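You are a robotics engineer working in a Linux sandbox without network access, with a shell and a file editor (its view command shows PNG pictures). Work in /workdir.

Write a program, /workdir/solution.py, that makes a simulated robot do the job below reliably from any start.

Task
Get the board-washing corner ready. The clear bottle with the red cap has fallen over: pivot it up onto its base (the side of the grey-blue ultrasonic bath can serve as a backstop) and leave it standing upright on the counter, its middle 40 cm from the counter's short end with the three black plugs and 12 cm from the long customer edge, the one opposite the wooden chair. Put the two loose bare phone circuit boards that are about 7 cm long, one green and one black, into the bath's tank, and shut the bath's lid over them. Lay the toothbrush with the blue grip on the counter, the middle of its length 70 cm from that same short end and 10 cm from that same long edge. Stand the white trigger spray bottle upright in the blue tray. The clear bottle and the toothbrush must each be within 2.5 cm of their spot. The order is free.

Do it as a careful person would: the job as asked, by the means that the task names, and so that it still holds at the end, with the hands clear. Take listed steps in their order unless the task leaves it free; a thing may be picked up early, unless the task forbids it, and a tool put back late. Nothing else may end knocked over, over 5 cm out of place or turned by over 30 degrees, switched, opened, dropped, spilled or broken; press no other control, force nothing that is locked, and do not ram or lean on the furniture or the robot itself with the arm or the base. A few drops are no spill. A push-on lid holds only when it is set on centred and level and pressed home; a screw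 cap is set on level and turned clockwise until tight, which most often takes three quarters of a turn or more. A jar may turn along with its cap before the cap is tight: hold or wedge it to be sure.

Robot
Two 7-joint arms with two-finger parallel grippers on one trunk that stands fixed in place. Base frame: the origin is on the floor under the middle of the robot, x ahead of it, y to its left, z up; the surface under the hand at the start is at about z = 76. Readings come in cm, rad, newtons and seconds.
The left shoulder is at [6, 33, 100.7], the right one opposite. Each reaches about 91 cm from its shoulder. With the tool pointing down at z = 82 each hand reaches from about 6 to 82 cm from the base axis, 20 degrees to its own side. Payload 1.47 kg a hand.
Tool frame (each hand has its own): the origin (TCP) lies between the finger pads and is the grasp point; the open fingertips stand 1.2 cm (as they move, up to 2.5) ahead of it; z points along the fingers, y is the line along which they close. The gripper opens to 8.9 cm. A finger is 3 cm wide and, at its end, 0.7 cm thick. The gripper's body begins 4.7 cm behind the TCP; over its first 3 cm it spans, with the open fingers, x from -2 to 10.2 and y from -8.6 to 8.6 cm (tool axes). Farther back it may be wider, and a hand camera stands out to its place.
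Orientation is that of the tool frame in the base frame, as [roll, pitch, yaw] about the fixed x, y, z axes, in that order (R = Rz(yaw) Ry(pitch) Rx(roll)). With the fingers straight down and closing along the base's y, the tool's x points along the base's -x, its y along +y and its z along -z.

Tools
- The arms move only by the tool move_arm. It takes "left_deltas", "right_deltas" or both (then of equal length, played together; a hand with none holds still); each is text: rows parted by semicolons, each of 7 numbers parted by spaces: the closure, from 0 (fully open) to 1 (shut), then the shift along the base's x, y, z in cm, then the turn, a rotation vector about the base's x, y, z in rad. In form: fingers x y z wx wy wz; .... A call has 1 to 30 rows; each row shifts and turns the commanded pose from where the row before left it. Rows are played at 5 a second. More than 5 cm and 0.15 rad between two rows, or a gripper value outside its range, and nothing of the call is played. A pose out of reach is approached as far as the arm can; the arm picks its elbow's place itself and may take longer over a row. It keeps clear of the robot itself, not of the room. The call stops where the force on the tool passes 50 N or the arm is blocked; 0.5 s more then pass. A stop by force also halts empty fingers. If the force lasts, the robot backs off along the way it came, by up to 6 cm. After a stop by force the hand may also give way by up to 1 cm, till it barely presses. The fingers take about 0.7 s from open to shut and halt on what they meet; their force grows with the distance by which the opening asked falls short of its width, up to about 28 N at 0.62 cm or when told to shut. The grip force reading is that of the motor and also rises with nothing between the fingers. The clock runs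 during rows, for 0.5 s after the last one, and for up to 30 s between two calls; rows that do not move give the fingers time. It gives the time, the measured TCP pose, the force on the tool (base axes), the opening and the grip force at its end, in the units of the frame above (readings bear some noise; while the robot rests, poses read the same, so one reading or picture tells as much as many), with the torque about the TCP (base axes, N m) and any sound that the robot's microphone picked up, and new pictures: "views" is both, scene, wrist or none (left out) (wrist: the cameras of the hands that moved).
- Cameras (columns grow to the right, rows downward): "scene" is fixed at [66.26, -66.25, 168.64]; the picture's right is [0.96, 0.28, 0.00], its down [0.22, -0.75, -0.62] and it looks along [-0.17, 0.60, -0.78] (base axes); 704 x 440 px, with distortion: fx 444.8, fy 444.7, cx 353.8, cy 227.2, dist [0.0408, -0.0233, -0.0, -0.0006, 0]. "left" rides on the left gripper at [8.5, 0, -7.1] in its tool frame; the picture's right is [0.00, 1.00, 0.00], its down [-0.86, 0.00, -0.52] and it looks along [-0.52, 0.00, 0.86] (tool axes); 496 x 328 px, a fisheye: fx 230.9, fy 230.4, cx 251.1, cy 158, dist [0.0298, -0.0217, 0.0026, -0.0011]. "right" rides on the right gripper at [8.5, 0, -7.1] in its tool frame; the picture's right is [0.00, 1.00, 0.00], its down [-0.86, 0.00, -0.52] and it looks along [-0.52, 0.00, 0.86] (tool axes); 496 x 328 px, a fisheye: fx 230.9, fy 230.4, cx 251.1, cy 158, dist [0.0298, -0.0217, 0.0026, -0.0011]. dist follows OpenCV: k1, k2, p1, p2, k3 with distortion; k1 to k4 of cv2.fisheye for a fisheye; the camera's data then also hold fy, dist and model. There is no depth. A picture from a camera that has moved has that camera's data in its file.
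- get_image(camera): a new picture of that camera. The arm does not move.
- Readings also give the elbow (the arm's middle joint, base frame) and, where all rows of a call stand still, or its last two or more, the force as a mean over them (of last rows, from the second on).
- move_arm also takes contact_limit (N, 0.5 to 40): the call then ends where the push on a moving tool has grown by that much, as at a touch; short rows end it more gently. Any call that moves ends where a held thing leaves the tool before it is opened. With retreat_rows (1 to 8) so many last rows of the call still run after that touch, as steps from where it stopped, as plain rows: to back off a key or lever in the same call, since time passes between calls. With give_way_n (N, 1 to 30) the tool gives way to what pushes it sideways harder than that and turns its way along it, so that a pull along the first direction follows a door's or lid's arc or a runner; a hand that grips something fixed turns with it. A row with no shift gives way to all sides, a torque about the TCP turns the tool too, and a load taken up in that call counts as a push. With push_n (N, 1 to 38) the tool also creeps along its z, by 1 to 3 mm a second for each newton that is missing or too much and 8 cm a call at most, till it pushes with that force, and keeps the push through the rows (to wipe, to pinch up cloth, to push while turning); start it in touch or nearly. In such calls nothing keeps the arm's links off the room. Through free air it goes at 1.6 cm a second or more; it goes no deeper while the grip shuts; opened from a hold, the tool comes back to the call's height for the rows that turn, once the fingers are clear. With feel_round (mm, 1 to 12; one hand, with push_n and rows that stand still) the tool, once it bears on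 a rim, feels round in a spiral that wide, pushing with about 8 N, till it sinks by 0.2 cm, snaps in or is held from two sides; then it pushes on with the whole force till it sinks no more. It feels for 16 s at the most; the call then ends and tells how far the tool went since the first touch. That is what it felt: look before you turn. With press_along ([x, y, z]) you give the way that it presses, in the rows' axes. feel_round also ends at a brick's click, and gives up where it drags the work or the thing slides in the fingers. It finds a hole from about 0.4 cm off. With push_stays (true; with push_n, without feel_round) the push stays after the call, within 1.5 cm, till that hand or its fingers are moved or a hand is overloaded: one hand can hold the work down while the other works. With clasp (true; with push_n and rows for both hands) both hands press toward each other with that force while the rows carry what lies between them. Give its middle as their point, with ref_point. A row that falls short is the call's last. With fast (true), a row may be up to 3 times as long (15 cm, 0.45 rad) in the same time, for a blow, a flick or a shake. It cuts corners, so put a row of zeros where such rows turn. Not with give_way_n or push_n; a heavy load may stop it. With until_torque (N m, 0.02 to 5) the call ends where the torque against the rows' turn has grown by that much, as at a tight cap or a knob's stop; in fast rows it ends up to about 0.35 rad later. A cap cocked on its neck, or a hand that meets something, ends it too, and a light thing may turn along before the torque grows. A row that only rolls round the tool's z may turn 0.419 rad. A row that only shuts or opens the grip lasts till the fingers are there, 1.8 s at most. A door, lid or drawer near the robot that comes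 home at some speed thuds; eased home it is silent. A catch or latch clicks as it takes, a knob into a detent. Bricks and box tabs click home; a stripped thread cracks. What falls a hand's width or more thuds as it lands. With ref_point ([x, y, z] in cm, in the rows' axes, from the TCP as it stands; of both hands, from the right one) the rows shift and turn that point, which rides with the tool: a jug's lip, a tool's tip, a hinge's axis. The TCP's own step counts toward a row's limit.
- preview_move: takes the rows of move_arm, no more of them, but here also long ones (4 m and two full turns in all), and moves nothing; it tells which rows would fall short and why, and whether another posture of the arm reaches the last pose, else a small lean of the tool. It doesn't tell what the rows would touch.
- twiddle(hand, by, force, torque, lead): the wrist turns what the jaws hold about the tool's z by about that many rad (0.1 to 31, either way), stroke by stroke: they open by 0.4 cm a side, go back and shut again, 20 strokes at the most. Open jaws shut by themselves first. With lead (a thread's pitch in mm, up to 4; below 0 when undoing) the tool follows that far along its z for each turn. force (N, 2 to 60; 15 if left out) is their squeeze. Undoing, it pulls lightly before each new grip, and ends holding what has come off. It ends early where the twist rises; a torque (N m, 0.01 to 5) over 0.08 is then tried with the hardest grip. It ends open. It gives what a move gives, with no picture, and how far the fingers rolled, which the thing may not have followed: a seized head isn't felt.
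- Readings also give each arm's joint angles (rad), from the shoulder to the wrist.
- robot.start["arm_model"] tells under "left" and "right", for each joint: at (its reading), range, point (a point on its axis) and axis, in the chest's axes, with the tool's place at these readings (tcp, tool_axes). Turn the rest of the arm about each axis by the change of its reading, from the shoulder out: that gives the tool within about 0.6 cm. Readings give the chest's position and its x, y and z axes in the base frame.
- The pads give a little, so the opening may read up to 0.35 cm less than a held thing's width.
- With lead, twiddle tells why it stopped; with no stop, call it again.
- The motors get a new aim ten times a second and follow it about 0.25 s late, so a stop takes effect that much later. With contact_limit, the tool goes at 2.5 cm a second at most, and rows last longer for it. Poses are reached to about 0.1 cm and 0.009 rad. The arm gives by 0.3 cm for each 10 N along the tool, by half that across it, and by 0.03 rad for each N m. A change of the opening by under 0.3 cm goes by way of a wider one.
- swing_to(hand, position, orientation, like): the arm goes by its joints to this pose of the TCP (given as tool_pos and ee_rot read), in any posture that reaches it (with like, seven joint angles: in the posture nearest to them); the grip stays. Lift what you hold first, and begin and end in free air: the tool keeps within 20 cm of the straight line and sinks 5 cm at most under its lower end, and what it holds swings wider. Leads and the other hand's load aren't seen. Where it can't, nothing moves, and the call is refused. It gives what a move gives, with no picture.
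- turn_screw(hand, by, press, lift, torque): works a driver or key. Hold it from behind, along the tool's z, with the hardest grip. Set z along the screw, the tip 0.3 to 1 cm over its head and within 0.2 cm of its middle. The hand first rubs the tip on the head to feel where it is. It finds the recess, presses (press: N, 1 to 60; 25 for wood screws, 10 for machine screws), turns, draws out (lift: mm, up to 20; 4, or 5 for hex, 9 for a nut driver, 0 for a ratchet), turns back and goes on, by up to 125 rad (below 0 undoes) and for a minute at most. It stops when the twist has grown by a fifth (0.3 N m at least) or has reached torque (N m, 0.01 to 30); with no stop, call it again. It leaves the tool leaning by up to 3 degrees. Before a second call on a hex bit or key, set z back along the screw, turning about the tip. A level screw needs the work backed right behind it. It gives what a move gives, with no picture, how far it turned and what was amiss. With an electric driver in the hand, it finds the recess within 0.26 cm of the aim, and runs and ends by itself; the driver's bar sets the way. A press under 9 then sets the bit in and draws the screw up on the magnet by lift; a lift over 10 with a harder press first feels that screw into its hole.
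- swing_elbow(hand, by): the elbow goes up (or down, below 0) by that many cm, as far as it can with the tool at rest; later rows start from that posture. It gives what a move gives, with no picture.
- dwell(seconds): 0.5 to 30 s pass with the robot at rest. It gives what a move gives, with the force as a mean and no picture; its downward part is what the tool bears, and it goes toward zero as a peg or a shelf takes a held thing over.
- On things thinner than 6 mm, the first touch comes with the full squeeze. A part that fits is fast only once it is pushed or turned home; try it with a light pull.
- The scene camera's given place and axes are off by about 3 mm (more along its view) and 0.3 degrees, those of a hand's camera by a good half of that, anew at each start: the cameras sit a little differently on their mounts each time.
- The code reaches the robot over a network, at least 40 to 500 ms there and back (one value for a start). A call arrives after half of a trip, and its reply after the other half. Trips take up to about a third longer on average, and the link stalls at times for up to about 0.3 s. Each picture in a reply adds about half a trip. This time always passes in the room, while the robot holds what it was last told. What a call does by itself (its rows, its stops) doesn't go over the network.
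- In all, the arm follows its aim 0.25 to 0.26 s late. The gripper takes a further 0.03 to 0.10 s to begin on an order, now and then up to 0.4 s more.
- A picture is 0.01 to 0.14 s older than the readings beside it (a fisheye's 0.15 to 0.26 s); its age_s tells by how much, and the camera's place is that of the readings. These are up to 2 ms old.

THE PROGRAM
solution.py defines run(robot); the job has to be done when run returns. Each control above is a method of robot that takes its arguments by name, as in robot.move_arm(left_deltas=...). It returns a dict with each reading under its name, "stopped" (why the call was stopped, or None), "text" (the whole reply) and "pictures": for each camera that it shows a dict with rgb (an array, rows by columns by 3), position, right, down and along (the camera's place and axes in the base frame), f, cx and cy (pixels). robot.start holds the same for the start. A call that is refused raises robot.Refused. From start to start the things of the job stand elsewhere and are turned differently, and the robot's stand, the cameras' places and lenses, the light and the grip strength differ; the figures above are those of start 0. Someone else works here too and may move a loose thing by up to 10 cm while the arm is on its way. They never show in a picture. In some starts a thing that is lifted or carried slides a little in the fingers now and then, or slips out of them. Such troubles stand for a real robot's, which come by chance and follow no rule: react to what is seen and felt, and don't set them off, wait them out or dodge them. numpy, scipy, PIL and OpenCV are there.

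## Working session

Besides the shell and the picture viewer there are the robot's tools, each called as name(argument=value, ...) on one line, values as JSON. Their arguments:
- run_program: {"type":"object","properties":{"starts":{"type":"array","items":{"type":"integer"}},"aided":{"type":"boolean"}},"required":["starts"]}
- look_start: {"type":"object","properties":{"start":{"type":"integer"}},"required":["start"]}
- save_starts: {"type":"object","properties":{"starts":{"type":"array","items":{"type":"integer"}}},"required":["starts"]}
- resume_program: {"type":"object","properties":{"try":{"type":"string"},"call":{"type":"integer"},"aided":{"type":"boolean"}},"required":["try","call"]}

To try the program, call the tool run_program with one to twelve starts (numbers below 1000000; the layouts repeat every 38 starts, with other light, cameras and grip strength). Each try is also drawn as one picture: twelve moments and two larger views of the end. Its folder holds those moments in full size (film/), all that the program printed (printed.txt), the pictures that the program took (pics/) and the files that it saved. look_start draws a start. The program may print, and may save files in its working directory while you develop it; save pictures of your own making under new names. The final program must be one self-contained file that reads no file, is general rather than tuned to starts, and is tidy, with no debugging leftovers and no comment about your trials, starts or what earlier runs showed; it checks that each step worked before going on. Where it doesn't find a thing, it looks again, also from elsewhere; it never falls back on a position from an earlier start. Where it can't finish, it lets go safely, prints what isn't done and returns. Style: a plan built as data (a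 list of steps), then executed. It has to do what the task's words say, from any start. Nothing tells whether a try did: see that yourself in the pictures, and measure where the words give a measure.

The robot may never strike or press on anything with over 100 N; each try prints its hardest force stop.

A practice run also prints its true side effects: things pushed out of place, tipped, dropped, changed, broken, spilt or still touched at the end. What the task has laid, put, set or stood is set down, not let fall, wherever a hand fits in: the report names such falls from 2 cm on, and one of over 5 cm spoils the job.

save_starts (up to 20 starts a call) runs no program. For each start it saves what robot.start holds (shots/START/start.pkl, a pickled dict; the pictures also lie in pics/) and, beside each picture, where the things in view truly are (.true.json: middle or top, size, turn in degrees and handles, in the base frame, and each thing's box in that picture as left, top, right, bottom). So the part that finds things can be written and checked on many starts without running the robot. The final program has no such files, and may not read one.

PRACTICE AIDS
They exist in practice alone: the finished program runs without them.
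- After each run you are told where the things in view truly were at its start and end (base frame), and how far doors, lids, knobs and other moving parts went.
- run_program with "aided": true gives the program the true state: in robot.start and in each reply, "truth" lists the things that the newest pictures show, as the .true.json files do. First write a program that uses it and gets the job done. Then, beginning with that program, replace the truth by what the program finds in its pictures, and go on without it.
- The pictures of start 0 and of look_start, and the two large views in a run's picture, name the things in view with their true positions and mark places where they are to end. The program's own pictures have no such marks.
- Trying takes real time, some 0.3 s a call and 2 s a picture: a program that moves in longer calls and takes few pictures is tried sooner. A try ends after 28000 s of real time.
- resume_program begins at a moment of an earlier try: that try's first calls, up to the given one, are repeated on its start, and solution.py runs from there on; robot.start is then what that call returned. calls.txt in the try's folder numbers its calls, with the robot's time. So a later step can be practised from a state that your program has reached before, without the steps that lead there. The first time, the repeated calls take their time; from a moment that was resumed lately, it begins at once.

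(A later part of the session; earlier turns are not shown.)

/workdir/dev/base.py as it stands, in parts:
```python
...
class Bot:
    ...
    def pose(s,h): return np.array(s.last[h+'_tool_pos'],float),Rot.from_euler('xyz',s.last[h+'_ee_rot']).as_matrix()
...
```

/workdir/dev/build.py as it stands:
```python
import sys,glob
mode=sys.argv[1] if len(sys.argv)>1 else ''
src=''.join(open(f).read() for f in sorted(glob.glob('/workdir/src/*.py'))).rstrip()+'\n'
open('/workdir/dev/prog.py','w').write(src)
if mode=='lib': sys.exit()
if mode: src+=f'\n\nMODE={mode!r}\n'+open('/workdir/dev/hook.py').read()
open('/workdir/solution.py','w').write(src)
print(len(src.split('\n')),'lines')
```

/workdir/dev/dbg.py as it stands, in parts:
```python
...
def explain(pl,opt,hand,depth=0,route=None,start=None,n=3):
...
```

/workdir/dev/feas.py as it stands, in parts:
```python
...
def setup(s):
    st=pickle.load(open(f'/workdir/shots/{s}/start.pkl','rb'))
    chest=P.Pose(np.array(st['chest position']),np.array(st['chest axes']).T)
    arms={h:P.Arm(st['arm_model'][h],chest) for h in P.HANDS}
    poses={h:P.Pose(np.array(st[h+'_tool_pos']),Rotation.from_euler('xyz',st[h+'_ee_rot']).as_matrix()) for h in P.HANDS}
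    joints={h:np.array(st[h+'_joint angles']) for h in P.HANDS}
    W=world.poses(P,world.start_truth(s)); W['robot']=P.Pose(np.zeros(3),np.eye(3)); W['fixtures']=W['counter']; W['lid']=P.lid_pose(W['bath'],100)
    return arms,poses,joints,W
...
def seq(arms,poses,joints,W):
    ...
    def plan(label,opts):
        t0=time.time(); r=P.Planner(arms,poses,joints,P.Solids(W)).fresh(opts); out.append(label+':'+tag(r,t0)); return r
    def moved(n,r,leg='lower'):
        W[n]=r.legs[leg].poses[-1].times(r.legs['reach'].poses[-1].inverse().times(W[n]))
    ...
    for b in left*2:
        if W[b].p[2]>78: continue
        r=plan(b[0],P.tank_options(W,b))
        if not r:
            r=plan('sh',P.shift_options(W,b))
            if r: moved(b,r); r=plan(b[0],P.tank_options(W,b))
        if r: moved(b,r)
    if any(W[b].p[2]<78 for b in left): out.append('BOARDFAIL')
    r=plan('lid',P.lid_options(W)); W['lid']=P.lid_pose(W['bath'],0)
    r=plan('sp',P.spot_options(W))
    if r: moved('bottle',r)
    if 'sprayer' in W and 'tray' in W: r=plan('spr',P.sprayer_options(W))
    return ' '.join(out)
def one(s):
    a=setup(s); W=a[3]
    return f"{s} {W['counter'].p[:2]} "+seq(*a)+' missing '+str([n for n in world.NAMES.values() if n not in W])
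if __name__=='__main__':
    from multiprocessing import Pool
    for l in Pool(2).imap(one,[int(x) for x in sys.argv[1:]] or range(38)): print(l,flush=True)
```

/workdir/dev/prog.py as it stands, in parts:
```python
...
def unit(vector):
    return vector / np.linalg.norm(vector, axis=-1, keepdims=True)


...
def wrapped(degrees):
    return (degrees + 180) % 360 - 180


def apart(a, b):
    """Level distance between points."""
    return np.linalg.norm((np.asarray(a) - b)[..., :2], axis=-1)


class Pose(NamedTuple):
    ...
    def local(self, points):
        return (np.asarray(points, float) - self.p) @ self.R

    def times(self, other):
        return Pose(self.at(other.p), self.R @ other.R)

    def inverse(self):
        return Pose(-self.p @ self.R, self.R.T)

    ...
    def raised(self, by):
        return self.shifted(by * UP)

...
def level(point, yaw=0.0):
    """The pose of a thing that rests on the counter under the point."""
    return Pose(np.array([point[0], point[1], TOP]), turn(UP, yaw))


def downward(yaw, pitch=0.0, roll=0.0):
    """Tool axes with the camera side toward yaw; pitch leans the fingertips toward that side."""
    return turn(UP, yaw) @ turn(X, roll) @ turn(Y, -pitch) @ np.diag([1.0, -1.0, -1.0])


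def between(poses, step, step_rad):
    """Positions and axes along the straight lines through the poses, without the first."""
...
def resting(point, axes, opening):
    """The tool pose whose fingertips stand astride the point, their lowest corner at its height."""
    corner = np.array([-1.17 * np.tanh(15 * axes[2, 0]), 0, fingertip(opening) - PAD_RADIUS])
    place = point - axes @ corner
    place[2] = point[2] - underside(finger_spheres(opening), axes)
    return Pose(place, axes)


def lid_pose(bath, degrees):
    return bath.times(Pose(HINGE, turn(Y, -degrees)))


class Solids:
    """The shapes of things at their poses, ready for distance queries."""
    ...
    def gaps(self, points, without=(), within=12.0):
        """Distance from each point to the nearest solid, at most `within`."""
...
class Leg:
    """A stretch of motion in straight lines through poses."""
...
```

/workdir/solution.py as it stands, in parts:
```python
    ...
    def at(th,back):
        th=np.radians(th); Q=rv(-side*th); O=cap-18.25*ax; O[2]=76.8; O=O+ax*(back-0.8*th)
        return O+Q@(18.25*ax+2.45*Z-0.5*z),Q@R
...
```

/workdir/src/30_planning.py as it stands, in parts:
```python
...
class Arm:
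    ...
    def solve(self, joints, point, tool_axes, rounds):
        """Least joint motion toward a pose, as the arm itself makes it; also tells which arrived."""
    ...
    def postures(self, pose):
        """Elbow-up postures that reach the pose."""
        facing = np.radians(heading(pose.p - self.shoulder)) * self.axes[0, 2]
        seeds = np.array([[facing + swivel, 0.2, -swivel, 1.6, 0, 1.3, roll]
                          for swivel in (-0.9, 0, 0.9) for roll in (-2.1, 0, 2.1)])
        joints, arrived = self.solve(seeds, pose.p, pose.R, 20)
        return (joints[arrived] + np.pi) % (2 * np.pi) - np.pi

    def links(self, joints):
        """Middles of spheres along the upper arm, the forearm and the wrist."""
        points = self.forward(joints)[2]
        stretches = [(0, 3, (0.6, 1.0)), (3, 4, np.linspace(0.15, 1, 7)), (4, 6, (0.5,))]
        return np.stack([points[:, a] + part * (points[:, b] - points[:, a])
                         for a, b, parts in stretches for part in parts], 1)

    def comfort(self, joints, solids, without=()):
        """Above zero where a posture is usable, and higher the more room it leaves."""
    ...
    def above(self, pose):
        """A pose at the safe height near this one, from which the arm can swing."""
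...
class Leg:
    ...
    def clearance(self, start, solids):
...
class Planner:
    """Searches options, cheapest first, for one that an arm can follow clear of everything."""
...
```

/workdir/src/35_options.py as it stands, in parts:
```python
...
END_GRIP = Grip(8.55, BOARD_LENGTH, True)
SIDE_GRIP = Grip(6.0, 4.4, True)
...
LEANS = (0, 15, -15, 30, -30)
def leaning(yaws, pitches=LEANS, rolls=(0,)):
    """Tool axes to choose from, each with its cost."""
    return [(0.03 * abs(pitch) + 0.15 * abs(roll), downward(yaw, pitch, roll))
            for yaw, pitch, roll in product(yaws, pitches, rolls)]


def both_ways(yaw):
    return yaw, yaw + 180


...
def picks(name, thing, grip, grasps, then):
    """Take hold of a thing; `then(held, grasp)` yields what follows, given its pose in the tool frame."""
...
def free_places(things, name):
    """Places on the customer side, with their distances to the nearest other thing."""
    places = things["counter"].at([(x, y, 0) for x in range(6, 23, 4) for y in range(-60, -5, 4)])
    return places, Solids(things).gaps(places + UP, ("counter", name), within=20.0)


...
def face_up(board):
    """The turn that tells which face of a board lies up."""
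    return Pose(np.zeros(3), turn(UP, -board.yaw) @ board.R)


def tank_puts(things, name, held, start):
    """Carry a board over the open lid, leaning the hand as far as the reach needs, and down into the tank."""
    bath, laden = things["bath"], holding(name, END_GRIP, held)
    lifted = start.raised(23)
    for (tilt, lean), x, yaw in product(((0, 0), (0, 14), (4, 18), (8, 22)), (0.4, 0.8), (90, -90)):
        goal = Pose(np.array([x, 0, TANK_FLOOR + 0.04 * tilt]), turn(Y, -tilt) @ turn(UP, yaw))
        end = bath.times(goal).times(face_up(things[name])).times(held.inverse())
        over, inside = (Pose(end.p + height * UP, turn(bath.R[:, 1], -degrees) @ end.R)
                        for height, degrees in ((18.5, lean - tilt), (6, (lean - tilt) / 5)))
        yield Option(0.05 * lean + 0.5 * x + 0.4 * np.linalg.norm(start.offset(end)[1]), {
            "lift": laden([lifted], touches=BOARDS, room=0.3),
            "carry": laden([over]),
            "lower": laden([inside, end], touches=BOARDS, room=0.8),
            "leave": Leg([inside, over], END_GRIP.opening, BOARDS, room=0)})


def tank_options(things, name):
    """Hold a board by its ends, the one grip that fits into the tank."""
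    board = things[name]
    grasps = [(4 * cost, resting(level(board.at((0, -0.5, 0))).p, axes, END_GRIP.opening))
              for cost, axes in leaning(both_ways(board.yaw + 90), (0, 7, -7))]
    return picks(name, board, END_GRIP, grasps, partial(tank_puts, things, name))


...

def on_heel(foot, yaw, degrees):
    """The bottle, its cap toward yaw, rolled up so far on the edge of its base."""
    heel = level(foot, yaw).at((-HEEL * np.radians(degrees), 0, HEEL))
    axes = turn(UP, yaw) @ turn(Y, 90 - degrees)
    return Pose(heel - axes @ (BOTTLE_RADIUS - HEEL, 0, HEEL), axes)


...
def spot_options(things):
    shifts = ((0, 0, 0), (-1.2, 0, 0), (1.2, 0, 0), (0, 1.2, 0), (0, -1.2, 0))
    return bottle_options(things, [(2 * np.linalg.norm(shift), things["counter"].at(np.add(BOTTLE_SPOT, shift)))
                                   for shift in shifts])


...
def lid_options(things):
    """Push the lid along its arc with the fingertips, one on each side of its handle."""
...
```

```bash
cd /workdir && export OMP_NUM_THREADS=1 OPENBLAS_NUM_THREADS=1; python3 - <<'E'
import sys; sys.path.insert(0,'/workdir/dev')
from dbg import *
for s in range(38):
    arms,poses,joints,W=setup(s); C=W['counter']
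    print(s,[(n[0],C.local(W[n].p)[:2].round(1).tolist(),round(P.wrapped(W[n].yaw-C.yaw))) for n in P.BOARDS if n in W], 'bottle',C.local(W['bottle'].p).round(1),W['bottle'].R[:,2].round(2))
arms,poses,joints,W=setup(10); W['black board']=P.level(W['counter'].at((10,-15,0)),90); del W['green board']; pl=P.Planner(arms,poses,joints,P.Solids(W))
for o in sorted(P.tank_options(W,'black board'),key=lambda o:o.cost)[:3:2]: explain(pl,o,'left',n=16)
E
```

```text
0 [('g', [9.3, -12.8], -21)] bottle [ 27.1 -33.8   3.9] [-1.    0.   -0.05]
1 [('g', [4.3, -21.4], 96), ('b', [13.5, -12.9], 156)] bottle [ 27.6 -32.1   3.3] [-1.    0.   -0.01]
2 [('g', [9.9, -15.4], -76), ('b', [17.7, -20.7], -141)] bottle [ 27.6 -32.1   3.3] [-1.    0.   -0.01]
3 [('g', [16.0, -10.3], -50), ('b', [9.6, -31.2], 138)] bottle [ 27.6 -34.    3.3] [-1.    0.   -0.01]
4 [('g', [6.1, -12.8], -139), ('b', [15.1, -16.3], -157)] bottle [ 27.6 -32.1   3.3] [-1.    0.   -0.01]
5 [('g', [10.3, -30.3], -21), ('b', [17.2, -23.3], -176)] bottle [ 27.6 -32.1   3.3] [-1.   -0.01 -0.01]
6 [('g', [21.8, -26.0], 161), ('b', [19.4, -15.2], 1)] bottle [ 27.6 -32.1   3.3] [-1.    0.   -0.01]
7 [('g', [17.9, -28.9], 113), ('b', [4.6, -29.4], 118)] bottle [ 26.  -35.7   3.3] [-0.99 -0.12 -0.01]
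8 [('g', [3.6, -26.6], -111), ('b', [13.7, -23.7], -156)] bottle [ 27.6 -32.1   3.3] [-1.    0.   -0.01]
9 [('g', [20.5, -28.4], 113), ('b', [5.4, -12.8], -63)] bottle [ 27.2 -34.1   3.3] [-1.   -0.05 -0.01]
10 [('g', [22.6, -24.4], 83), ('b', [16.7, -8.9], 7)] bottle [ 27.6 -32.1   3.3] [-1.    0.   -0.01]
11 [('g', [21.8, -25.2], 164), ('b', [3.5, -22.5], -136)] bottle [ 27.6 -32.1   3.3] [-1.    0.   -0.01]
12 [('g', [2.5, -17.1], 109), ('b', [22.5, -25.0], -115)] bottle [ 27.6 -32.1   3.3] [-1.    0.   -0.01]
13 [('g', [6.3, -20.6], -75), ('b', [20.8, -24.7], 22)] bottle [ 27.6 -32.1   3.3] [-1.    0.   -0.01]
14 [('g', [23.5, -30.7], -104), ('b', [19.6, -10.5], -178)] bottle [ 27.1 -32.2   3.8] [-1.    0.01 -0.05]
15 [('g', [6.7, -14.6], 1), ('b', [9.3, -28.4], -128)] bottle [ 27.6 -32.1   3.3] [-1.    0.   -0.01]
16 [('g', [9.6, -26.3], -11), ('b', [1.9, -19.1], 82)] bottle [ 27.7 -33.8   3.3] [-1.    0.02 -0.01]
17 [('g', [3.1, -20.4], 6), ('b', [12.8, -18.4], -51)] bottle [ 27.6 -32.1   3.3] [-1.    0.   -0.01]
18 [('g', [11.1, -23.4], 23), ('b', [23.9, -11.6], -112)] bottle [ 27.6 -32.1   3.3] [-1.    0.   -0.01]
19 [('g', [13.9, -18.9], 160), ('b', [3.0, -23.4], -144)] bottle [ 27.6 -32.1   3.3] [-1.    0.   -0.01]
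20 [('g', [18.2, -31.8], 167), ('b', [16.3, -24.6], -163)] bottle [ 27.3 -32.3   3.5] [-1.    0.01  0.  ]
21 [('g', [22.0, -18.7], 155), ('b', [8.9, -10.2], -164)] bottle [ 27.6 -32.1   3.3] [-1.    0.   -0.01]
22 [('g', [13.3, -19.7], -39), ('b', [24.5, -20.2], -93)] bottle [ 27.6 -32.1   3.3] [-1.    0.   -0.01]
23 [('g', [10.3, -32.2], -159), ('b', [20.0, -24.0], -80)] bottle [ 27.6 -32.2   3.3] [-1.    0.   -0.01]
24 [('g', [8.8, -24.3], -136), ('b', [12.4, -11.2], -91)] bottle [ 27.6 -32.1   3.3] [-1.    0.   -0.01]
25 [('g', [13.1, -25.3], -117), ('b', [20.4, -30.8], -115)] bottle [ 27.4 -37.1   3.3] [-1.    0.04  0.  ]
26 [('g', [7.2, -16.9], -71), ('b', [12.4, -27.6], -79)] bottle [ 27.6 -32.1   3.3] [-1.    0.   -0.01]
27 [('g', [9.7, -21.6], 162), ('b', [22.9, -28.8], -70)] bottle [ 27.2 -35.3   3.3] [-1.    0.08  0.  ]
28 [('g', [20.1, -9.6], -117), ('b', [24.7, -17.5], 3)] bottle [ 27.6 -32.1   3.3] [-1.    0.   -0.01]
29 [('g', [15.0, -24.6], -99), ('b', [24.3, -9.5], 141)] bottle [ 27.6 -32.1   3.3] [-1.    0.   -0.01]
30 [('g', [19.7, -29.9], 24), ('b', [13.7, -22.6], 161)] bottle [ 26.  -35.7   3.3] [-0.99 -0.14 -0.01]
31 [('g', [21.7, -18.4], -128), ('b', [18.5, -31.5], 83)] bottle [ 27.6 -32.1   3.5] [-1.  0.  0.]
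32 [('g', [9.7, -15.9], 61), ('b', [3.5, -20.0], -81)] bottle [ 27.7 -33.9   3.3] [-0.68  0.73 -0.01]
33 [('g', [23.1, -9.5], 77), ('b', [3.4, -17.1], -109)] bottle [ 27.6 -32.1   3.3] [-1.    0.   -0.01]
34 [('g', [3.6, -27.7], -29), ('b', [5.0, -12.8], -140)] bottle [ 27.6 -32.1   3.3] [-1.    0.   -0.01]
35 [('g', [24.5, -9.5], -112), ('b', [3.6, -10.6], -62)] bottle [ 27.6 -32.1   3.3] [-1.    0.   -0.01]
36 [('g', [12.8, -14.0], -159), ('b', [22.8, -11.4], -63)] bottle [ 27.6 -32.1   3.3] [-1.    0.   -0.01]
37 [('g', [10.9, -25.0], 1), ('b', [23.4, -11.9], -37)] bottle [ 27.6 -32.1   3.3] [-1.    0.   -0.01]
 cost 0.00 reach True
    look ('palm', (np.float64(7.6), 'counter', 0, (0.0, 0.0, -23.0))) (np.float64(0.2879334920047808), array([[ 1.76, -0.97, -1.65,  1.98, -1.03,  1.28, -2.65]]))
    reach ('palm', (np.float64(3.81), 'black board', 6, (-0.7, 5.0, -3.3))) (np.float64(0.2879334920047808), array([[ 1.84, -1.06, -1.84,  2.02, -1.19,  1.14, -2.58]]))
     cost 0.20 reach False
        lift ('palm', (np.float64(4.89), 'counter', 0, (-0.7, 4.3, -2.9))) (np.float64(0.24773883642620442), array([[ 1.73, -0.83, -1.44,  1.77, -0.82,  1.54, -2.74]]))
        carry ('fing', (np.float64(2.73), 'lid', 11, (-1.2, -4.0, 1.4))) ('X', array([], shape=(0, 7), dtype=float64))
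        lower ('palm', (np.float64(-2.31), 'lid', 10, (9.3, 0.0, -8.3))) ('X', array([], shape=(0, 7), dtype=float64))
        leave ('palm', (np.float64(-2.31), 'lid', 2, (9.3, 0.0, -8.3))) ('X', array([], shape=(0, 7), dtype=float64))
     cost 0.40 reach False
        lift ('palm', (np.float64(4.89), 'counter', 0, (-0.7, 4.3, -2.9))) (np.float64(0.24773883642620442), array([[ 1.73, -0.83, -1.44,  1.77, -0.82,  1.54, -2.74]]))
        carry ('fing', (np.float64(2.69), 'lid', 11, (-1.2, -4.0, 1.4))) ('X', array([], shape=(0, 7), dtype=float64))
        lower ('palm', (np.float64(-2.38), 'lid', 10, (9.3, 0.0, -8.3))) ('X', array([], shape=(0, 7), dtype=float64))
        leave ('palm', (np.float64(-2.38), 'lid', 2, (9.3, 0.0, -8.3))) ('X', array([], shape=(0, 7), dtype=float64))
     cost 0.90 reach False
        lift ('palm', (np.float64(4.89), 'counter', 0, (-0.7, 4.3, -2.9))) (np.float64(0.24773883642620442), array([[ 1.73, -0.83, -1.44,  1.77, -0.82,  1.54, -2.74]]))
        carry ('fing', (np.float64(2.58), 'lid', 13, (1.2, -4.0, 1.4))) ('X', array([], shape=(0, 7), dtype=float64))
        lower ('palm', (np.float64(-2.26), 'lid', 10, (9.3, 0.0, -8.3))) ('X', array([], shape=(0, 7), dtype=float64))
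        leave ('palm', (np.float64(-2.26), 'lid', 2, (9.3, 0.0, -8.3))) ('X', array([], shape=(0, 7), dtype=float64))
     cost 1.10 reach False
        lift ('palm', (np.float64(4.89), 'counter', 0, (-0.7, 4.3, -2.9))) (np.float64(0.24773883642620442), array([[ 1.73, -0.83, -1.44,  1.77, -0.82,  1.54, -2.74]]))
        carry ('fing', (np.float64(2.56), 'lid', 13, (1.2, -4.0, 1.4))) ('X', array([], shape=(0, 7), dtype=float64))
        lower ('palm', (np.float64(-2.19), 'lid', 10, (9.3, 0.0, -8.3))) ('X', array([], shape=(0, 7), dtype=float64))
        leave ('palm', (np.float64(-2.19), 'lid', 2, (9.3, 0.0, -8.3))) ('X', array([], shape=(0, 7), dtype=float64))
     cost 1.13 reach False
        lift ('palm', (np.float64(4.89), 'counter', 0, (-0.7, 4.3, -2.9))) (np.float64(0.24773883642620442), array([[ 1.73, -0.83, -1.44,  1.77, -0.82,  1.54, -2.74]]))
        carry ('fing', (np.float64(2.67), 'lid', 13, (1.2, -4.0, 1.4))) (np.float64(0.1314721276525851), array([[ 2.8 , -1.04, -1.91,  0.84, -1.09,  1.41, -2.69]]))
        lower ('palm', (np.float64(-1.82), 'lid', 10, (9.3, 0.0, -8.3))) ('X', array([], shape=(0, 7), dtype=float64))
        leave ('palm', (np.float64(-1.82), 'lid', 2, (9.3, 0.0, -8.3))) ('X', array([], shape=(0, 7), dtype=float64))
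     cost 1.33 reach False
        lift ('palm', (np.float64(4.89), 'counter', 0, (-0.7, 4.3, -2.9))) (np.float64(0.24773883642620442), array([[ 1.73, -0.83, -1.44,  1.77, -0.82,  1.54, -2.74]]))
        carry ('fing', (np.float64(2.65), 'lid', 13, (1.2, -4.0, 1.4))) (np.float64(0.10137552889092805), array([[ 2.83, -1.05, -1.92,  0.79, -1.1 ,  1.42, -2.71]]))
        lower ('palm', (np.float64(-1.89), 'lid', 9, (9.3, 0.0, -8.3))) ('X', array([], shape=(0, 7), dtype=float64))
        leave ('palm', (np.float64(-1.89), 'lid', 3, (9.3, 0.0, -8.3))) ('X', array([], shape=(0, 7), dtype=float64))
     cost 1.36 reach True
        lift ('palm', (np.float64(4.89), 'counter', 0, (-0.7, 4.3, -2.9))) (np.float64(0.24773883642620442), array([[ 1.73, -0.83, -1.44,  1.77, -0.82,  1.54, -2.74]]))
        carry ('fing', (np.float64(2.76), 'lid', 13, (1.2, -4.0, 1.4))) (np.float64(0.19026369237519758), array([[ 2.69, -1.  , -1.88,  1.02, -1.12,  1.3 , -2.62]]))
        lower ('palm', (np.float64(-1.28), 'lid', 9, (9.3, 0.0, -8.3))) ('X', array([], shape=(0, 7), dtype=float64))
        leave ('palm', (np.float64(-1.28), 'lid', 3, (9.3, 0.0, -8.3))) ('X', array([], shape=(0, 7), dtype=float64))
     cost 1.46 reach False
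        lift ('palm', (np.float64(4.89), 'counter', 0, (-0.7, 4.3, -2.9))) (np.float64(0.24773883642620442), array([[ 1.73, -0.83, -1.44,  1.77, -0.82,  1.54, -2.74]]))
        carry ('fing', (np.float64(2.6), 'lid', 16, (-1.2, 4.0, 1.4))) ('X', array([], shape=(0, 7), dtype=float64))
        lower ('palm', (np.float64(0.11), 'lid', 13, (-5.4, -1.7, -8.6))) ('X', array([], shape=(0, 7), dtype=float64))
        leave ('palm', (np.float64(0.32), 'lid', 0, (-5.4, -1.7, -8.6))) ('X', array([], shape=(0, 7), dtype=float64))
     cost 1.56 reach True
        lift ('palm', (np.float64(4.89), 'counter', 0, (-0.7, 4.3, -2.9))) (np.float64(0.24773883642620442), array([[ 1.73, -0.83, -1.44,  1.77, -0.82,  1.54, -2.74]]))
        carry ('fing', (np.float64(2.74), 'lid', 13, (1.2, -4.0, 1.4))) (np.float64(0.19026369237519758), array([[ 2.71, -1.01, -1.89,  0.99, -1.12,  1.31, -2.63]]))
        lower ('palm', (np.float64(-1.68), 'lid', 9, (9.3, 0.0, -8.3))) ('X', array([], shape=(0, 7), dtype=float64))
        leave ('palm', (np.float64(-1.68), 'lid', 3, (9.3, 0.0, -8.3))) ('X', array([], shape=(0, 7), dtype=float64))
     cost 1.66 reach False
        lift ('palm', (np.float64(4.89), 'counter', 0, (-0.7, 4.3, -2.9))) (np.float64(0.24773883642620442), array([[ 1.73, -0.83, -1.44,  1.77, -0.82,  1.54, -2.74]]))
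        carry ('fing', (np.float64(2.6), 'lid', 16, (-1.2, 4.0, 1.4))) ('X', array([], shape=(0, 7), dtype=float64))
        lower ('palm', (np.float64(0.5), 'lid', 13, (-5.4, -1.7, -8.6))) ('X', array([], shape=(0, 7), dtype=float64))
        leave ('palm', (np.float64(0.71), 'lid', 0, (-5.4, -1.7, -8.6))) ('X', array([], shape=(0, 7), dtype=float64))
     cost 2.16 reach False
        lift ('palm', (np.float64(4.89), 'counter', 0, (-0.7, 4.3, -2.9))) (np.float64(0.24773883642620442), array([[ 1.73, -0.83, -1.44,  1.77, -0.82,  1.54, -2.74]]))
        carry ('fing', (np.float64(2.36), 'lid', 25, (-1.2, -4.0, 1.4))) (np.float64(0.24773883642620442), array([[ 0.21,  0.83, -0.21,  0.78,  0.14,  1.3 ,  0.07]]))
        lower ('palm', (np.float64(0.11), 'lid', 13, (-5.4, -1.7, -8.6))) ('X', array([], shape=(0, 7), dtype=float64))
        leave ('palm', (np.float64(0.23), 'lid', 0, (-5.4, -1.7, -8.6))) ('X', array([], shape=(0, 7), dtype=float64))
     cost 2.36 reach False
        lift ('palm', (np.float64(4.89), 'counter', 0, (-0.7, 4.3, -2.9))) (np.float64(0.24773883642620442), array([[ 1.73, -0.83, -1.44,  1.77, -0.82,  1.54, -2.74]]))
        carry ('fing', (np.float64(2.34), 'lid', 25, (-1.2, -4.0, 1.4))) (np.float64(0.24773883642620442), array([[ 0.2 ,  0.87, -0.2 ,  0.72,  0.14,  1.32,  0.07]]))
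        lower ('palm', (np.float64(0.5), 'lid', 13, (-5.4, -1.7, -8.6))) ('X', array([], shape=(0, 7), dtype=float64))
        leave ('palm', (np.float64(0.62), 'lid', 0, (-5.4, -1.7, -8.6))) ('X', array([], shape=(0, 7), dtype=float64))
     cost 2.36 reach True
        lift ('palm', (np.float64(4.89), 'counter', 0, (-0.7, 4.3, -2.9))) (np.float64(0.24773883642620442), array([[ 1.73, -0.83, -1.44,  1.77, -0.82,  1.54, -2.74]]))
        carry ('fing', (np.float64(2.33), 'lid', 25, (-1.2, -4.0, 1.4))) (np.float64(0.24773883642620442), array([[ 0.24,  0.71, -0.21,  1.01,  0.12,  1.12,  0.07]]))
        lower ('palm', (np.float64(-0.59), 'lid', 13, (-5.4, -1.7, -8.6))) ('X', array([], shape=(0, 7), dtype=float64))
        leave ('palm', (np.float64(-0.49), 'lid', 0, (-5.4, -1.7, -8.6))) ('X', array([], shape=(0, 7), dtype=float64))
     cost 2.56 reach True
        lift ('palm', (np.float64(4.89), 'counter', 0, (-0.7, 4.3, -2.9))) (np.float64(0.24773883642620442), array([[ 1.73, -0.83, -1.44,  1.77, -0.82,  1.54, -2.74]]))
        carry ('fing', (np.float64(2.31), 'lid', 25, (-1.2, -4.0, 1.4))) (np.float64(0.24773883642620442), array([[ 0.23,  0.73, -0.2 ,  0.97,  0.12,  1.13,  0.07]]))
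        lower ('palm', (np.float64(-0.22), 'lid', 13, (-5.4, -1.7, -8.6))) ('X', array([], shape=(0, 7), dtype=float64))
        leave ('palm', (np.float64(-0.1), 'lid', 0, (-5.4, -1.7, -8.6))) ('X', array([], shape=(0, 7), dtype=float64))
     cost 2.56 reach True
        lift ('palm', (np.float64(4.89), 'counter', 0, (-0.7, 4.3, -2.9))) (np.float64(0.24773883642620442), array([[ 1.73, -0.83, -1.44,  1.77, -0.82,  1.54, -2.74]]))
        carry ('fing', (np.float64(2.31), 'lid', 25, (-1.2, -4.0, 1.4))) (np.float64(0.24773883642620442), array([[ 0.26,  0.63, -0.21,  1.17,  0.1 ,  0.97,  0.07]]))
        lower ('palm', (np.float64(-0.69), 'lid', 12, (-5.4, -1.7, -11.6))) ('X', array([], shape=(0, 7), dtype=float64))
        leave ('palm', (np.float64(-0.69), 'lid', 0, (-5.4, -1.7, -11.6))) ('X', array([], shape=(0, 7), dtype=float64))
     cost 2.76 reach True
        lift ('palm', (np.float64(4.89), 'counter', 0, (-0.7, 4.3, -2.9))) (np.float64(0.24773883642620442), array([[ 1.73, -0.83, -1.44,  1.77, -0.82,  1.54, -2.74]]))
        carry ('fing', (np.float64(2.29), 'lid', 25, (-1.2, -4.0, 1.4))) (np.float64(0.24773883642620442), array([[ 0.25,  0.65, -0.2 ,  1.14,  0.1 ,  0.98,  0.07]]))
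        lower ('palm', (np.float64(-0.58), 'lid', 11, (-5.4, -1.7, -11.6))) ('X', array([], shape=(0, 7), dtype=float64))
        leave ('palm', (np.float64(-0.58), 'lid', 1, (-5.4, -1.7, -11.6))) ('X', array([], shape=(0, 7), dtype=float64))
 cost 0.50 reach True
    look ('palm', (np.float64(7.6), 'counter', 0, (0.0, 0.0, -23.0))) (np.float64(0.2879334920047808), array([[ 1.76, -0.97, -1.65,  1.98, -1.03,  1.28, -2.65]]))
    reach ('palm', (np.float64(3.81), 'black board', 6, (-0.7, 5.0, -3.3))) (np.float64(0.2879334920047808), array([[ 1.84, -1.06, -1.84,  2.02, -1.19,  1.14, -2.58]]))
     cost 0.20 reach False
        lift ('palm', (np.float64(4.89), 'counter', 0, (-0.7, 4.3, -2.9))) (np.float64(0.24773883642620442), array([[ 1.73, -0.83, -1.44,  1.77, -0.82,  1.54, -2.74]]))
        carry ('fing', (np.float64(2.73), 'lid', 11, (-1.2, -4.0, 1.4))) ('X', array([], shape=(0, 7), dtype=float64))
        lower ('palm', (np.float64(-2.31), 'lid', 10, (9.3, 0.0, -8.3))) ('X', array([], shape=(0, 7), dtype=float64))
        leave ('palm', (np.float64(-2.31), 'lid', 2, (9.3, 0.0, -8.3))) ('X', array([], shape=(0, 7), dtype=float64))
     cost 0.40 reach False
        lift ('palm', (np.float64(4.89), 'counter', 0, (-0.7, 4.3, -2.9))) (np.float64(0.24773883642620442), array([[ 1.73, -0.83, -1.44,  1.77, -0.82,  1.54, -2.74]]))
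        carry ('fing', (np.float64(2.69), 'lid', 11, (-1.2, -4.0, 1.4))) ('X', array([], shape=(0, 7), dtype=float64))
        lower ('palm', (np.float64(-2.38), 'lid', 10, (9.3, 0.0, -8.3))) ('X', array([], shape=(0, 7), dtype=float64))
        leave ('palm', (np.float64(-2.38), 'lid', 2, (9.3, 0.0, -8.3))) ('X', array([], shape=(0, 7), dtype=float64))
     cost 0.90 reach False
        lift ('palm', (np.float64(4.89), 'counter', 0, (-0.7, 4.3, -2.9))) (np.float64(0.24773883642620442), array([[ 1.73, -0.83, -1.44,  1.77, -0.82,  1.54, -2.74]]))
        carry ('fing', (np.float64(2.58), 'lid', 13, (1.2, -4.0, 1.4))) ('X', array([], shape=(0, 7), dtype=float64))
        lower ('palm', (np.float64(-2.26), 'lid', 10, (9.3, 0.0, -8.3))) ('X', array([], shape=(0, 7), dtype=float64))
        leave ('palm', (np.float64(-2.26), 'lid', 2, (9.3, 0.0, -8.3))) ('X', array([], shape=(0, 7), dtype=float64))
     cost 1.10 reach False
        lift ('palm', (np.float64(4.89), 'counter', 0, (-0.7, 4.3, -2.9))) (np.float64(0.24773883642620442), array([[ 1.73, -0.83, -1.44,  1.77, -0.82,  1.54, -2.74]]))
        carry ('fing', (np.float64(2.56), 'lid', 13, (1.2, -4.0, 1.4))) ('X', array([], shape=(0, 7), dtype=float64))
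        lower ('palm', (np.float64(-2.19), 'lid', 10, (9.3, 0.0, -8.3))) ('X', array([], shape=(0, 7), dtype=float64))
        leave ('palm', (np.float64(-2.19), 'lid', 2, (9.3, 0.0, -8.3))) ('X', array([], shape=(0, 7), dtype=float64))
     cost 1.13 reach False
        lift ('palm', (np.float64(4.89), 'counter', 0, (-0.7, 4.3, -2.9))) (np.float64(0.24773883642620442), array([[ 1.73, -0.83, -1.44,  1.77, -0.82,  1.54, -2.74]]))
        carry ('fing', (np.float64(2.67), 'lid', 13, (1.2, -4.0, 1.4))) (np.float64(0.1314721276525851), array([[ 2.8 , -1.04, -1.91,  0.84, -1.09,  1.41, -2.69]]))
        lower ('palm', (np.float64(-1.82), 'lid', 10, (9.3, 0.0, -8.3))) ('X', array([], shape=(0, 7), dtype=float64))
        leave ('palm', (np.float64(-1.82), 'lid', 2, (9.3, 0.0, -8.3))) ('X', array([], shape=(0, 7), dtype=float64))
     cost 1.33 reach False
        lift ('palm', (np.float64(4.89), 'counter', 0, (-0.7, 4.3, -2.9))) (np.float64(0.24773883642620442), array([[ 1.73, -0.83, -1.44,  1.77, -0.82,  1.54, -2.74]]))
        carry ('fing', (np.float64(2.65), 'lid', 13, (1.2, -4.0, 1.4))) (np.float64(0.10137552889092805), array([[ 2.83, -1.05, -1.92,  0.79, -1.1 ,  1.42, -2.71]]))
        lower ('palm', (np.float64(-1.89), 'lid', 9, (9.3, 0.0, -8.3))) ('X', array([], shape=(0, 7), dtype=float64))
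        leave ('palm', (np.float64(-1.89), 'lid', 3, (9.3, 0.0, -8.3))) ('X', array([], shape=(0, 7), dtype=float64))
     cost 1.36 reach True
        lift ('palm', (np.float64(4.89), 'counter', 0, (-0.7, 4.3, -2.9))) (np.float64(0.24773883642620442), array([[ 1.73, -0.83, -1.44,  1.77, -0.82,  1.54, -2.74]]))
        carry ('fing', (np.float64(2.76), 'lid', 13, (1.2, -4.0, 1.4))) (np.float64(0.19026369237519758), array([[ 2.69, -1.  , -1.88,  1.02, -1.12,  1.3 , -2.62]]))
        lower ('palm', (np.float64(-1.28), 'lid', 9, (9.3, 0.0, -8.3))) ('X', array([], shape=(0, 7), dtype=float64))
        leave ('palm', (np.float64(-1.28), 'lid', 3, (9.3, 0.0, -8.3))) ('X', array([], shape=(0, 7), dtype=float64))
     cost 1.46 reach False
        lift ('palm', (np.float64(4.89), 'counter', 0, (-0.7, 4.3, -2.9))) (np.float64(0.24773883642620442), array([[ 1.73, -0.83, -1.44,  1.77, -0.82,  1.54, -2.74]]))
        carry ('fing', (np.float64(2.6), 'lid', 16, (-1.2, 4.0, 1.4))) ('X', array([], shape=(0, 7), dtype=float64))
        lower ('palm', (np.float64(0.11), 'lid', 13, (-5.4, -1.7, -8.6))) ('X', array([], shape=(0, 7), dtype=float64))
        leave ('palm', (np.float64(0.32), 'lid', 0, (-5.4, -1.7, -8.6))) ('X', array([], shape=(0, 7), dtype=float64))
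     cost 1.56 reach True
        lift ('palm', (np.float64(4.89), 'counter', 0, (-0.7, 4.3, -2.9))) (np.float64(0.24773883642620442), array([[ 1.73, -0.83, -1.44,  1.77, -0.82,  1.54, -2.74]]))
        carry ('fing', (np.float64(2.74), 'lid', 13, (1.2, -4.0, 1.4))) (np.float64(0.19026369237519758), array([[ 2.71, -1.01, -1.89,  0.99, -1.12,  1.31, -2.63]]))
        lower ('palm', (np.float64(-1.68), 'lid', 9, (9.3, 0.0, -8.3))) ('X', array([], shape=(0, 7), dtype=float64))
        leave ('palm', (np.float64(-1.68), 'lid', 3, (9.3, 0.0, -8.3))) ('X', array([], shape=(0, 7), dtype=float64))
     cost 1.66 reach False
        lift ('palm', (np.float64(4.89), 'counter', 0, (-0.7, 4.3, -2.9))) (np.float64(0.24773883642620442), array([[ 1.73, -0.83, -1.44,  1.77, -0.82,  1.54, -2.74]]))
        carry ('fing', (np.float64(2.6), 'lid', 16, (-1.2, 4.0, 1.4))) ('X', array([], shape=(0, 7), dtype=float64))
        lower ('palm', (np.float64(0.5), 'lid', 13, (-5.4, -1.7, -8.6))) ('X', array([], shape=(0, 7), dtype=float64))
        leave ('palm', (np.float64(0.71), 'lid', 0, (-5.4, -1.7, -8.6))) ('X', array([], shape=(0, 7), dtype=float64))
     cost 2.16 reach False
        lift ('palm', (np.float64(4.89), 'counter', 0, (-0.7, 4.3, -2.9))) (np.float64(0.24773883642620442), array([[ 1.73, -0.83, -1.44,  1.77, -0.82,  1.54, -2.74]]))
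        carry ('fing', (np.float64(2.36), 'lid', 25, (-1.2, -4.0, 1.4))) (np.float64(0.24773883642620442), array([[ 0.21,  0.83, -0.21,  0.78,  0.14,  1.3 ,  0.07]]))
        lower ('palm', (np.float64(0.11), 'lid', 13, (-5.4, -1.7, -8.6))) ('X', array([], shape=(0, 7), dtype=float64))
        leave ('palm', (np.float64(0.23), 'lid', 0, (-5.4, -1.7, -8.6))) ('X', array([], shape=(0, 7), dtype=float64))
     cost 2.36 reach False
        lift ('palm', (np.float64(4.89), 'counter', 0, (-0.7, 4.3, -2.9))) (np.float64(0.24773883642620442), array([[ 1.73, -0.83, -1.44,  1.77, -0.82,  1.54, -2.74]]))
        carry ('fing', (np.float64(2.34), 'lid', 25, (-1.2, -4.0, 1.4))) (np.float64(0.24773883642620442), array([[ 0.2 ,  0.87, -0.2 ,  0.72,  0.14,  1.32,  0.07]]))
        lower ('palm', (np.float64(0.5), 'lid', 13, (-5.4, -1.7, -8.6))) ('X', array([], shape=(0, 7), dtype=float64))
        leave ('palm', (np.float64(0.62), 'lid', 0, (-5.4, -1.7, -8.6))) ('X', array([], shape=(0, 7), dtype=float64))
     cost 2.36 reach True
        lift ('palm', (np.float64(4.89), 'counter', 0, (-0.7, 4.3, -2.9))) (np.float64(0.24773883642620442), array([[ 1.73, -0.83, -1.44,  1.77, -0.82,  1.54, -2.74]]))
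        carry ('fing', (np.float64(2.33), 'lid', 25, (-1.2, -4.0, 1.4))) (np.float64(0.24773883642620442), array([[ 0.24,  0.71, -0.21,  1.01,  0.12,  1.12,  0.07]]))
        lower ('palm', (np.float64(-0.59), 'lid', 13, (-5.4, -1.7, -8.6))) ('X', array([], shape=(0, 7), dtype=float64))
        leave ('palm', (np.float64(-0.49), 'lid', 0, (-5.4, -1.7, -8.6))) ('X', array([], shape=(0, 7), dtype=float64))
     cost 2.56 reach True
        lift ('palm', (np.float64(4.89), 'counter', 0, (-0.7, 4.3, -2.9))) (np.float64(0.24773883642620442), array([[ 1.73, -0.83, -1.44,  1.77, -0.82,  1.54, -2.74]]))
        carry ('fing', (np.float64(2.31), 'lid', 25, (-1.2, -4.0, 1.4))) (np.float64(0.24773883642620442), array([[ 0.23,  0.73, -0.2 ,  0.97,  0.12,  1.13,  0.07]]))
        lower ('palm', (np.float64(-0.22), 'lid', 13, (-5.4, -1.7, -8.6))) ('X', array([], shape=(0, 7), dtype=float64))
        leave ('palm', (np.float64(-0.1), 'lid', 0, (-5.4, -1.7, -8.6))) ('X', array([], shape=(0, 7), dtype=float64))
     cost 2.56 reach True
        lift ('palm', (np.float64(4.89), 'counter', 0, (-0.7, 4.3, -2.9))) (np.float64(0.24773883642620442), array([[ 1.73, -0.83, -1.44,  1.77, -0.82,  1.54, -2.74]]))
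        carry ('fing', (np.float64(2.31), 'lid', 25, (-1.2, -4.0, 1.4))) (np.float64(0.24773883642620442), array([[ 0.26,  0.63, -0.21,  1.17,  0.1 ,  0.97,  0.07]]))
        lower ('palm', (np.float64(-0.69), 'lid', 12, (-5.4, -1.7, -11.6))) ('X', array([], shape=(0, 7), dtype=float64))
        leave ('palm', (np.float64(-0.69), 'lid', 0, (-5.4, -1.7, -11.6))) ('X', array([], shape=(0, 7), dtype=float64))
     cost 2.76 reach True
        lift ('palm', (np.float64(4.89), 'counter', 0, (-0.7, 4.3, -2.9))) (np.float64(0.24773883642620442), array([[ 1.73, -0.83, -1.44,  1.77, -0.82,  1.54, -2.74]]))
        carry ('fing', (np.float64(2.29), 'lid', 25, (-1.2, -4.0, 1.4))) (np.float64(0.24773883642620442), array([[ 0.25,  0.65, -0.2 ,  1.14,  0.1 ,  0.98,  0.07]]))
        lower ('palm', (np.float64(-0.58), 'lid', 11, (-5.4, -1.7, -11.6))) ('X', array([], shape=(0, 7), dtype=float64))
        leave ('palm', (np.float64(-0.58), 'lid', 1, (-5.4, -1.7, -11.6))) ('X', array([], shape=(0, 7), dtype=float64))
```

```bash
cd /workdir && python3 - <<'E'
p='src/35_options.py'; s=open(p).read()
s=s.replace("product(((0, 0), (0, 14), (4, 18), (8, 22)), (0.4, 0.8), (90, -90))","product(((0, 0), (0, 14), (3, 17), (5, 19), (7, 21)), (0.2, 0.6, 1.0), (90, -90))")
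a=s.index("def tank_options("); b=s.index("def on_heel")
s=s[:a]+'''def end_grasp(board, axes):
    return resting(level(board.p).p + 0.6 * unit(axes[:, 0] * [1, 1, 0]), axes, END_GRIP.opening)


def tank_options(things, name):
    """Hold a board by its ends, the one grip that fits into the tank."""
    board = things[name]
    grasps = [(4 * cost, end_grasp(board, axes)) for cost, axes in leaning(both_ways(board.yaw + 90), (0, 7, -7))]
    return picks(name, board, END_GRIP, grasps, partial(tank_puts, things, name))


def shift_options(things, name):
    """Hold a board in any way and lay it where there is room to hold it by its ends."""
    board, yaw, solids = things[name], things["bath"].yaw, Solids(things)
    goals = []
    for place, gap in zip(*free_places(things, name)):
        grasp = end_grasp(level(place), downward(yaw))
        room = min(gap - 4, Leg([grasp], END_GRIP.opening, carries=name).clearance(grasp.raised(23), solids))
        goals += [(0.05 * apart(place, board.p) + 2 * max(0, 3.5 - room), level(place, yaw + spin).times(face_up(board)))
                  for spin in (90, -90, 60, -60, 120, -120) if room > 1]
    goals = sorted(goals, key=lambda goal: goal[0])[:24]
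    for grip, across, points in ((SIDE_GRIP, 0, ((-0.8, 0, 0), (-2.4, 0, 0), (0.6, 0, 0))), (END_GRIP, 90, ((0, -0.7, 0),))):
        grasps = [(2 * cost + 0.5 * rank, resting(level(board.at(point)).p, axes, grip.opening))
                  for cost, axes in leaning(both_ways(board.yaw + across), (*LEANS, 42, -42))
                  for rank, point in enumerate(points)]
        yield from picks(name, board, grip, grasps, partial(puts, name, grip, goals, 1.2))


'''+s[b:]
open(p,'w').write(s)
p='dev/feas.py'; s=open(p).read()
s=s.replace("""    r=plan('lid',P.lid_options(W)); W['lid']=P.lid_pose(W['bath'],0)
    r=plan('sp',P.spot_options(W))
    if r: moved('bottle',r)
""","""    r=plan('sp',P.spot_options(W))
    if r: moved('bottle',r)
    r=plan('lid',P.lid_options(W)); W['lid']=P.lid_pose(W['bath'],0)
""").replace("+' missing '+str([n for n in world.NAMES.values() if n not in W])","")
s=s.replace("""    for l in Pool(2).imap(one,[int(x) for x in sys.argv[1:]] or range(38)): print(l,flush=True)""","""    for l in Pool(2).imap(one,[int(x) for x in sys.argv[1:]] or range(38)):
        if len(sys.argv)>1 or 'FAIL' in l or any(k+':--' in l for k in ('br','pv','as','sh','sp','lid','spr')): print(l,flush=True)""")
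open(p,'w').write(s)
E
export OMP_NUM_THREADS=1 OPENBLAS_NUM_THREADS=1; python3 dev/build.py lib; timeout 570 python3 dev/feas.py
```

```text
10 [45. 57.] br:R30 c0.1(0) g:--(0) b:--(1) pv:L34 c0.2(0) as:L00 c1.0(0) g:--(0) sh:L29 c0.5(0) g:--(1) b:--(1) sh:L00 c1.0(0) b:--(1) g:--(1) sh:L00 c0.9(0) g:--(1) b:--(1) sh:L00 c1.0(0) b:--(1) BOARDFAIL sp:L00 c1.0(0) lid:L29 c0.8(0)
```

```bash
cd /workdir && export OMP_NUM_THREADS=1 OPENBLAS_NUM_THREADS=1; python3 - <<'E'
import sys; sys.path.insert(0,'/workdir/dev')
from dbg import *
arms,poses,joints,W=setup(10); W['black board']=P.level(W['counter'].at((10,-15,0)),90); del W['green board']; pl=P.Planner(arms,poses,joints,P.Solids(W)); a=arms['left']
g=P.end_grasp(W['black board'],P.downward(0)); held=g.inverse().times(W['black board'])
def dist(pose):
    x,y,z=pose.local(a.shoulder); return round(float(np.hypot(np.hypot(x,y)-np.hypot(*a.wrist[:2]),z-a.wrist[2])),1)
for o in P.tank_puts(W,'black board',held,g):
    l=o.legs['lower']
    if l.poses[-1].R[0,0]>0: print('%.2f'%o.cost,[dist(p) for p in o.legs['carry'].poses+l.poses],l.poses[-1].p,'%.2f'%l.clearance(o.legs['carry'].poses[0],pl.solids))
E
```

```text
0.10 [70.8, 67.3, 66.5] [79.3  25.   82.67] 0.63
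0.30 [71.1, 67.7, 66.9] [79.7  25.   82.67] 0.63
0.50 [71.5, 68.1, 67.3] [80.1  25.   82.67] 0.40
0.80 [64.5, 66.1, 66.5] [79.3  25.   82.67] 0.63
1.00 [64.9, 66.5, 66.9] [79.7  25.   82.67] 0.63
1.20 [65.3, 66.9, 67.3] [80.1  25.   82.67] 0.36
0.97 [63.2, 64.7, 65.1] [79.23 25.   82.82] 0.46
1.17 [63.6, 65.1, 65.5] [79.63 25.   82.82] 0.73
1.37 [63.9, 65.5, 65.9] [80.03 25.   82.82] 0.37
1.08 [62.3, 63.8, 64.2] [79.18 25.   82.91] 0.11
1.28 [62.7, 64.2, 64.6] [79.58 25.   82.91] 0.50
1.48 [63.1, 64.6, 65.0] [79.98 25.   82.91] 0.37
1.20 [61.4, 62.9, 63.3] [79.13 25.   83.01] -0.24
1.40 [61.8, 63.3, 63.7] [79.53 25.   83.01] 0.16
1.60 [62.2, 63.7, 64.1] [79.93 25.   83.01] 0.38
```

```bash
cd /workdir && export OMP_NUM_THREADS=1 OPENBLAS_NUM_THREADS=1; python3 - <<'E'
import sys; sys.path.insert(0,'/workdir/dev')
from dbg import *
arms,poses,joints,W=setup(10); W['black board']=P.level(W['counter'].at((10,-15,0)),90); del W['green board']; pl=P.Planner(arms,poses,joints,P.Solids(W)); a=arms['left']
g=P.end_grasp(W['black board'],P.downward(0)); held=g.inverse().times(W['black board'])
o=[o for o in P.tank_puts(W,'black board',held,g) if o.legs['lower'].poses[-1].R[0,0]>0][-1]
Q=a.postures(a.above(g))
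for pt,ax in list(zip(*P.between([a.above(g),g]+[p for l in list(o.legs.values())[:3] for p in l.poses],4,.2)))[:]:
    Q,ok=a.solve(Q,pt,ax,4); L=a.links(Q)
    if pt[0]>76: print(pt,Q[4],ok[4],a.comfort(Q,pl.solids).max().round(2),L[:,1,2].max().round(1),pl.solids.gaps(L[:,2:]).min(1).max().round(1))
E
```

```text
[ 76.89  27.12 101.37] [ 0.03  0.61  0.09  1.16 -0.1   1.05  0.13] True 0.92 121.7 12.0
[ 79.93  25.   101.51] [ 0.07  0.73  0.09  0.98 -0.12  1.07  0.16] True 0.81 119.0 12.0
[79.93 25.   98.38] [ 0.07  0.79  0.09  0.96 -0.11  1.09  0.16] True 0.76 117.7 12.0
[79.93 25.   95.26] [ 0.07  0.85  0.09  0.92 -0.11  1.11  0.16] True 0.7 116.2 12.0
[79.93 25.   92.13] [ 0.07  0.92  0.09  0.86 -0.11  1.14  0.15] True 0.62 114.3 12.0
[79.93 25.   89.01] [ 0.08  1.01  0.09  0.78 -0.1   1.19  0.15] True 0.53 111.8 11.6
[79.93 25.   86.01] [ 0.08  1.07  0.09  0.76 -0.1   1.18  0.15] True 0.46 110.3 8.9
[79.93 25.   83.01] [ 0.08  1.14  0.09  0.71 -0.1   1.18  0.14] True -0.04 108.3 6.3
```

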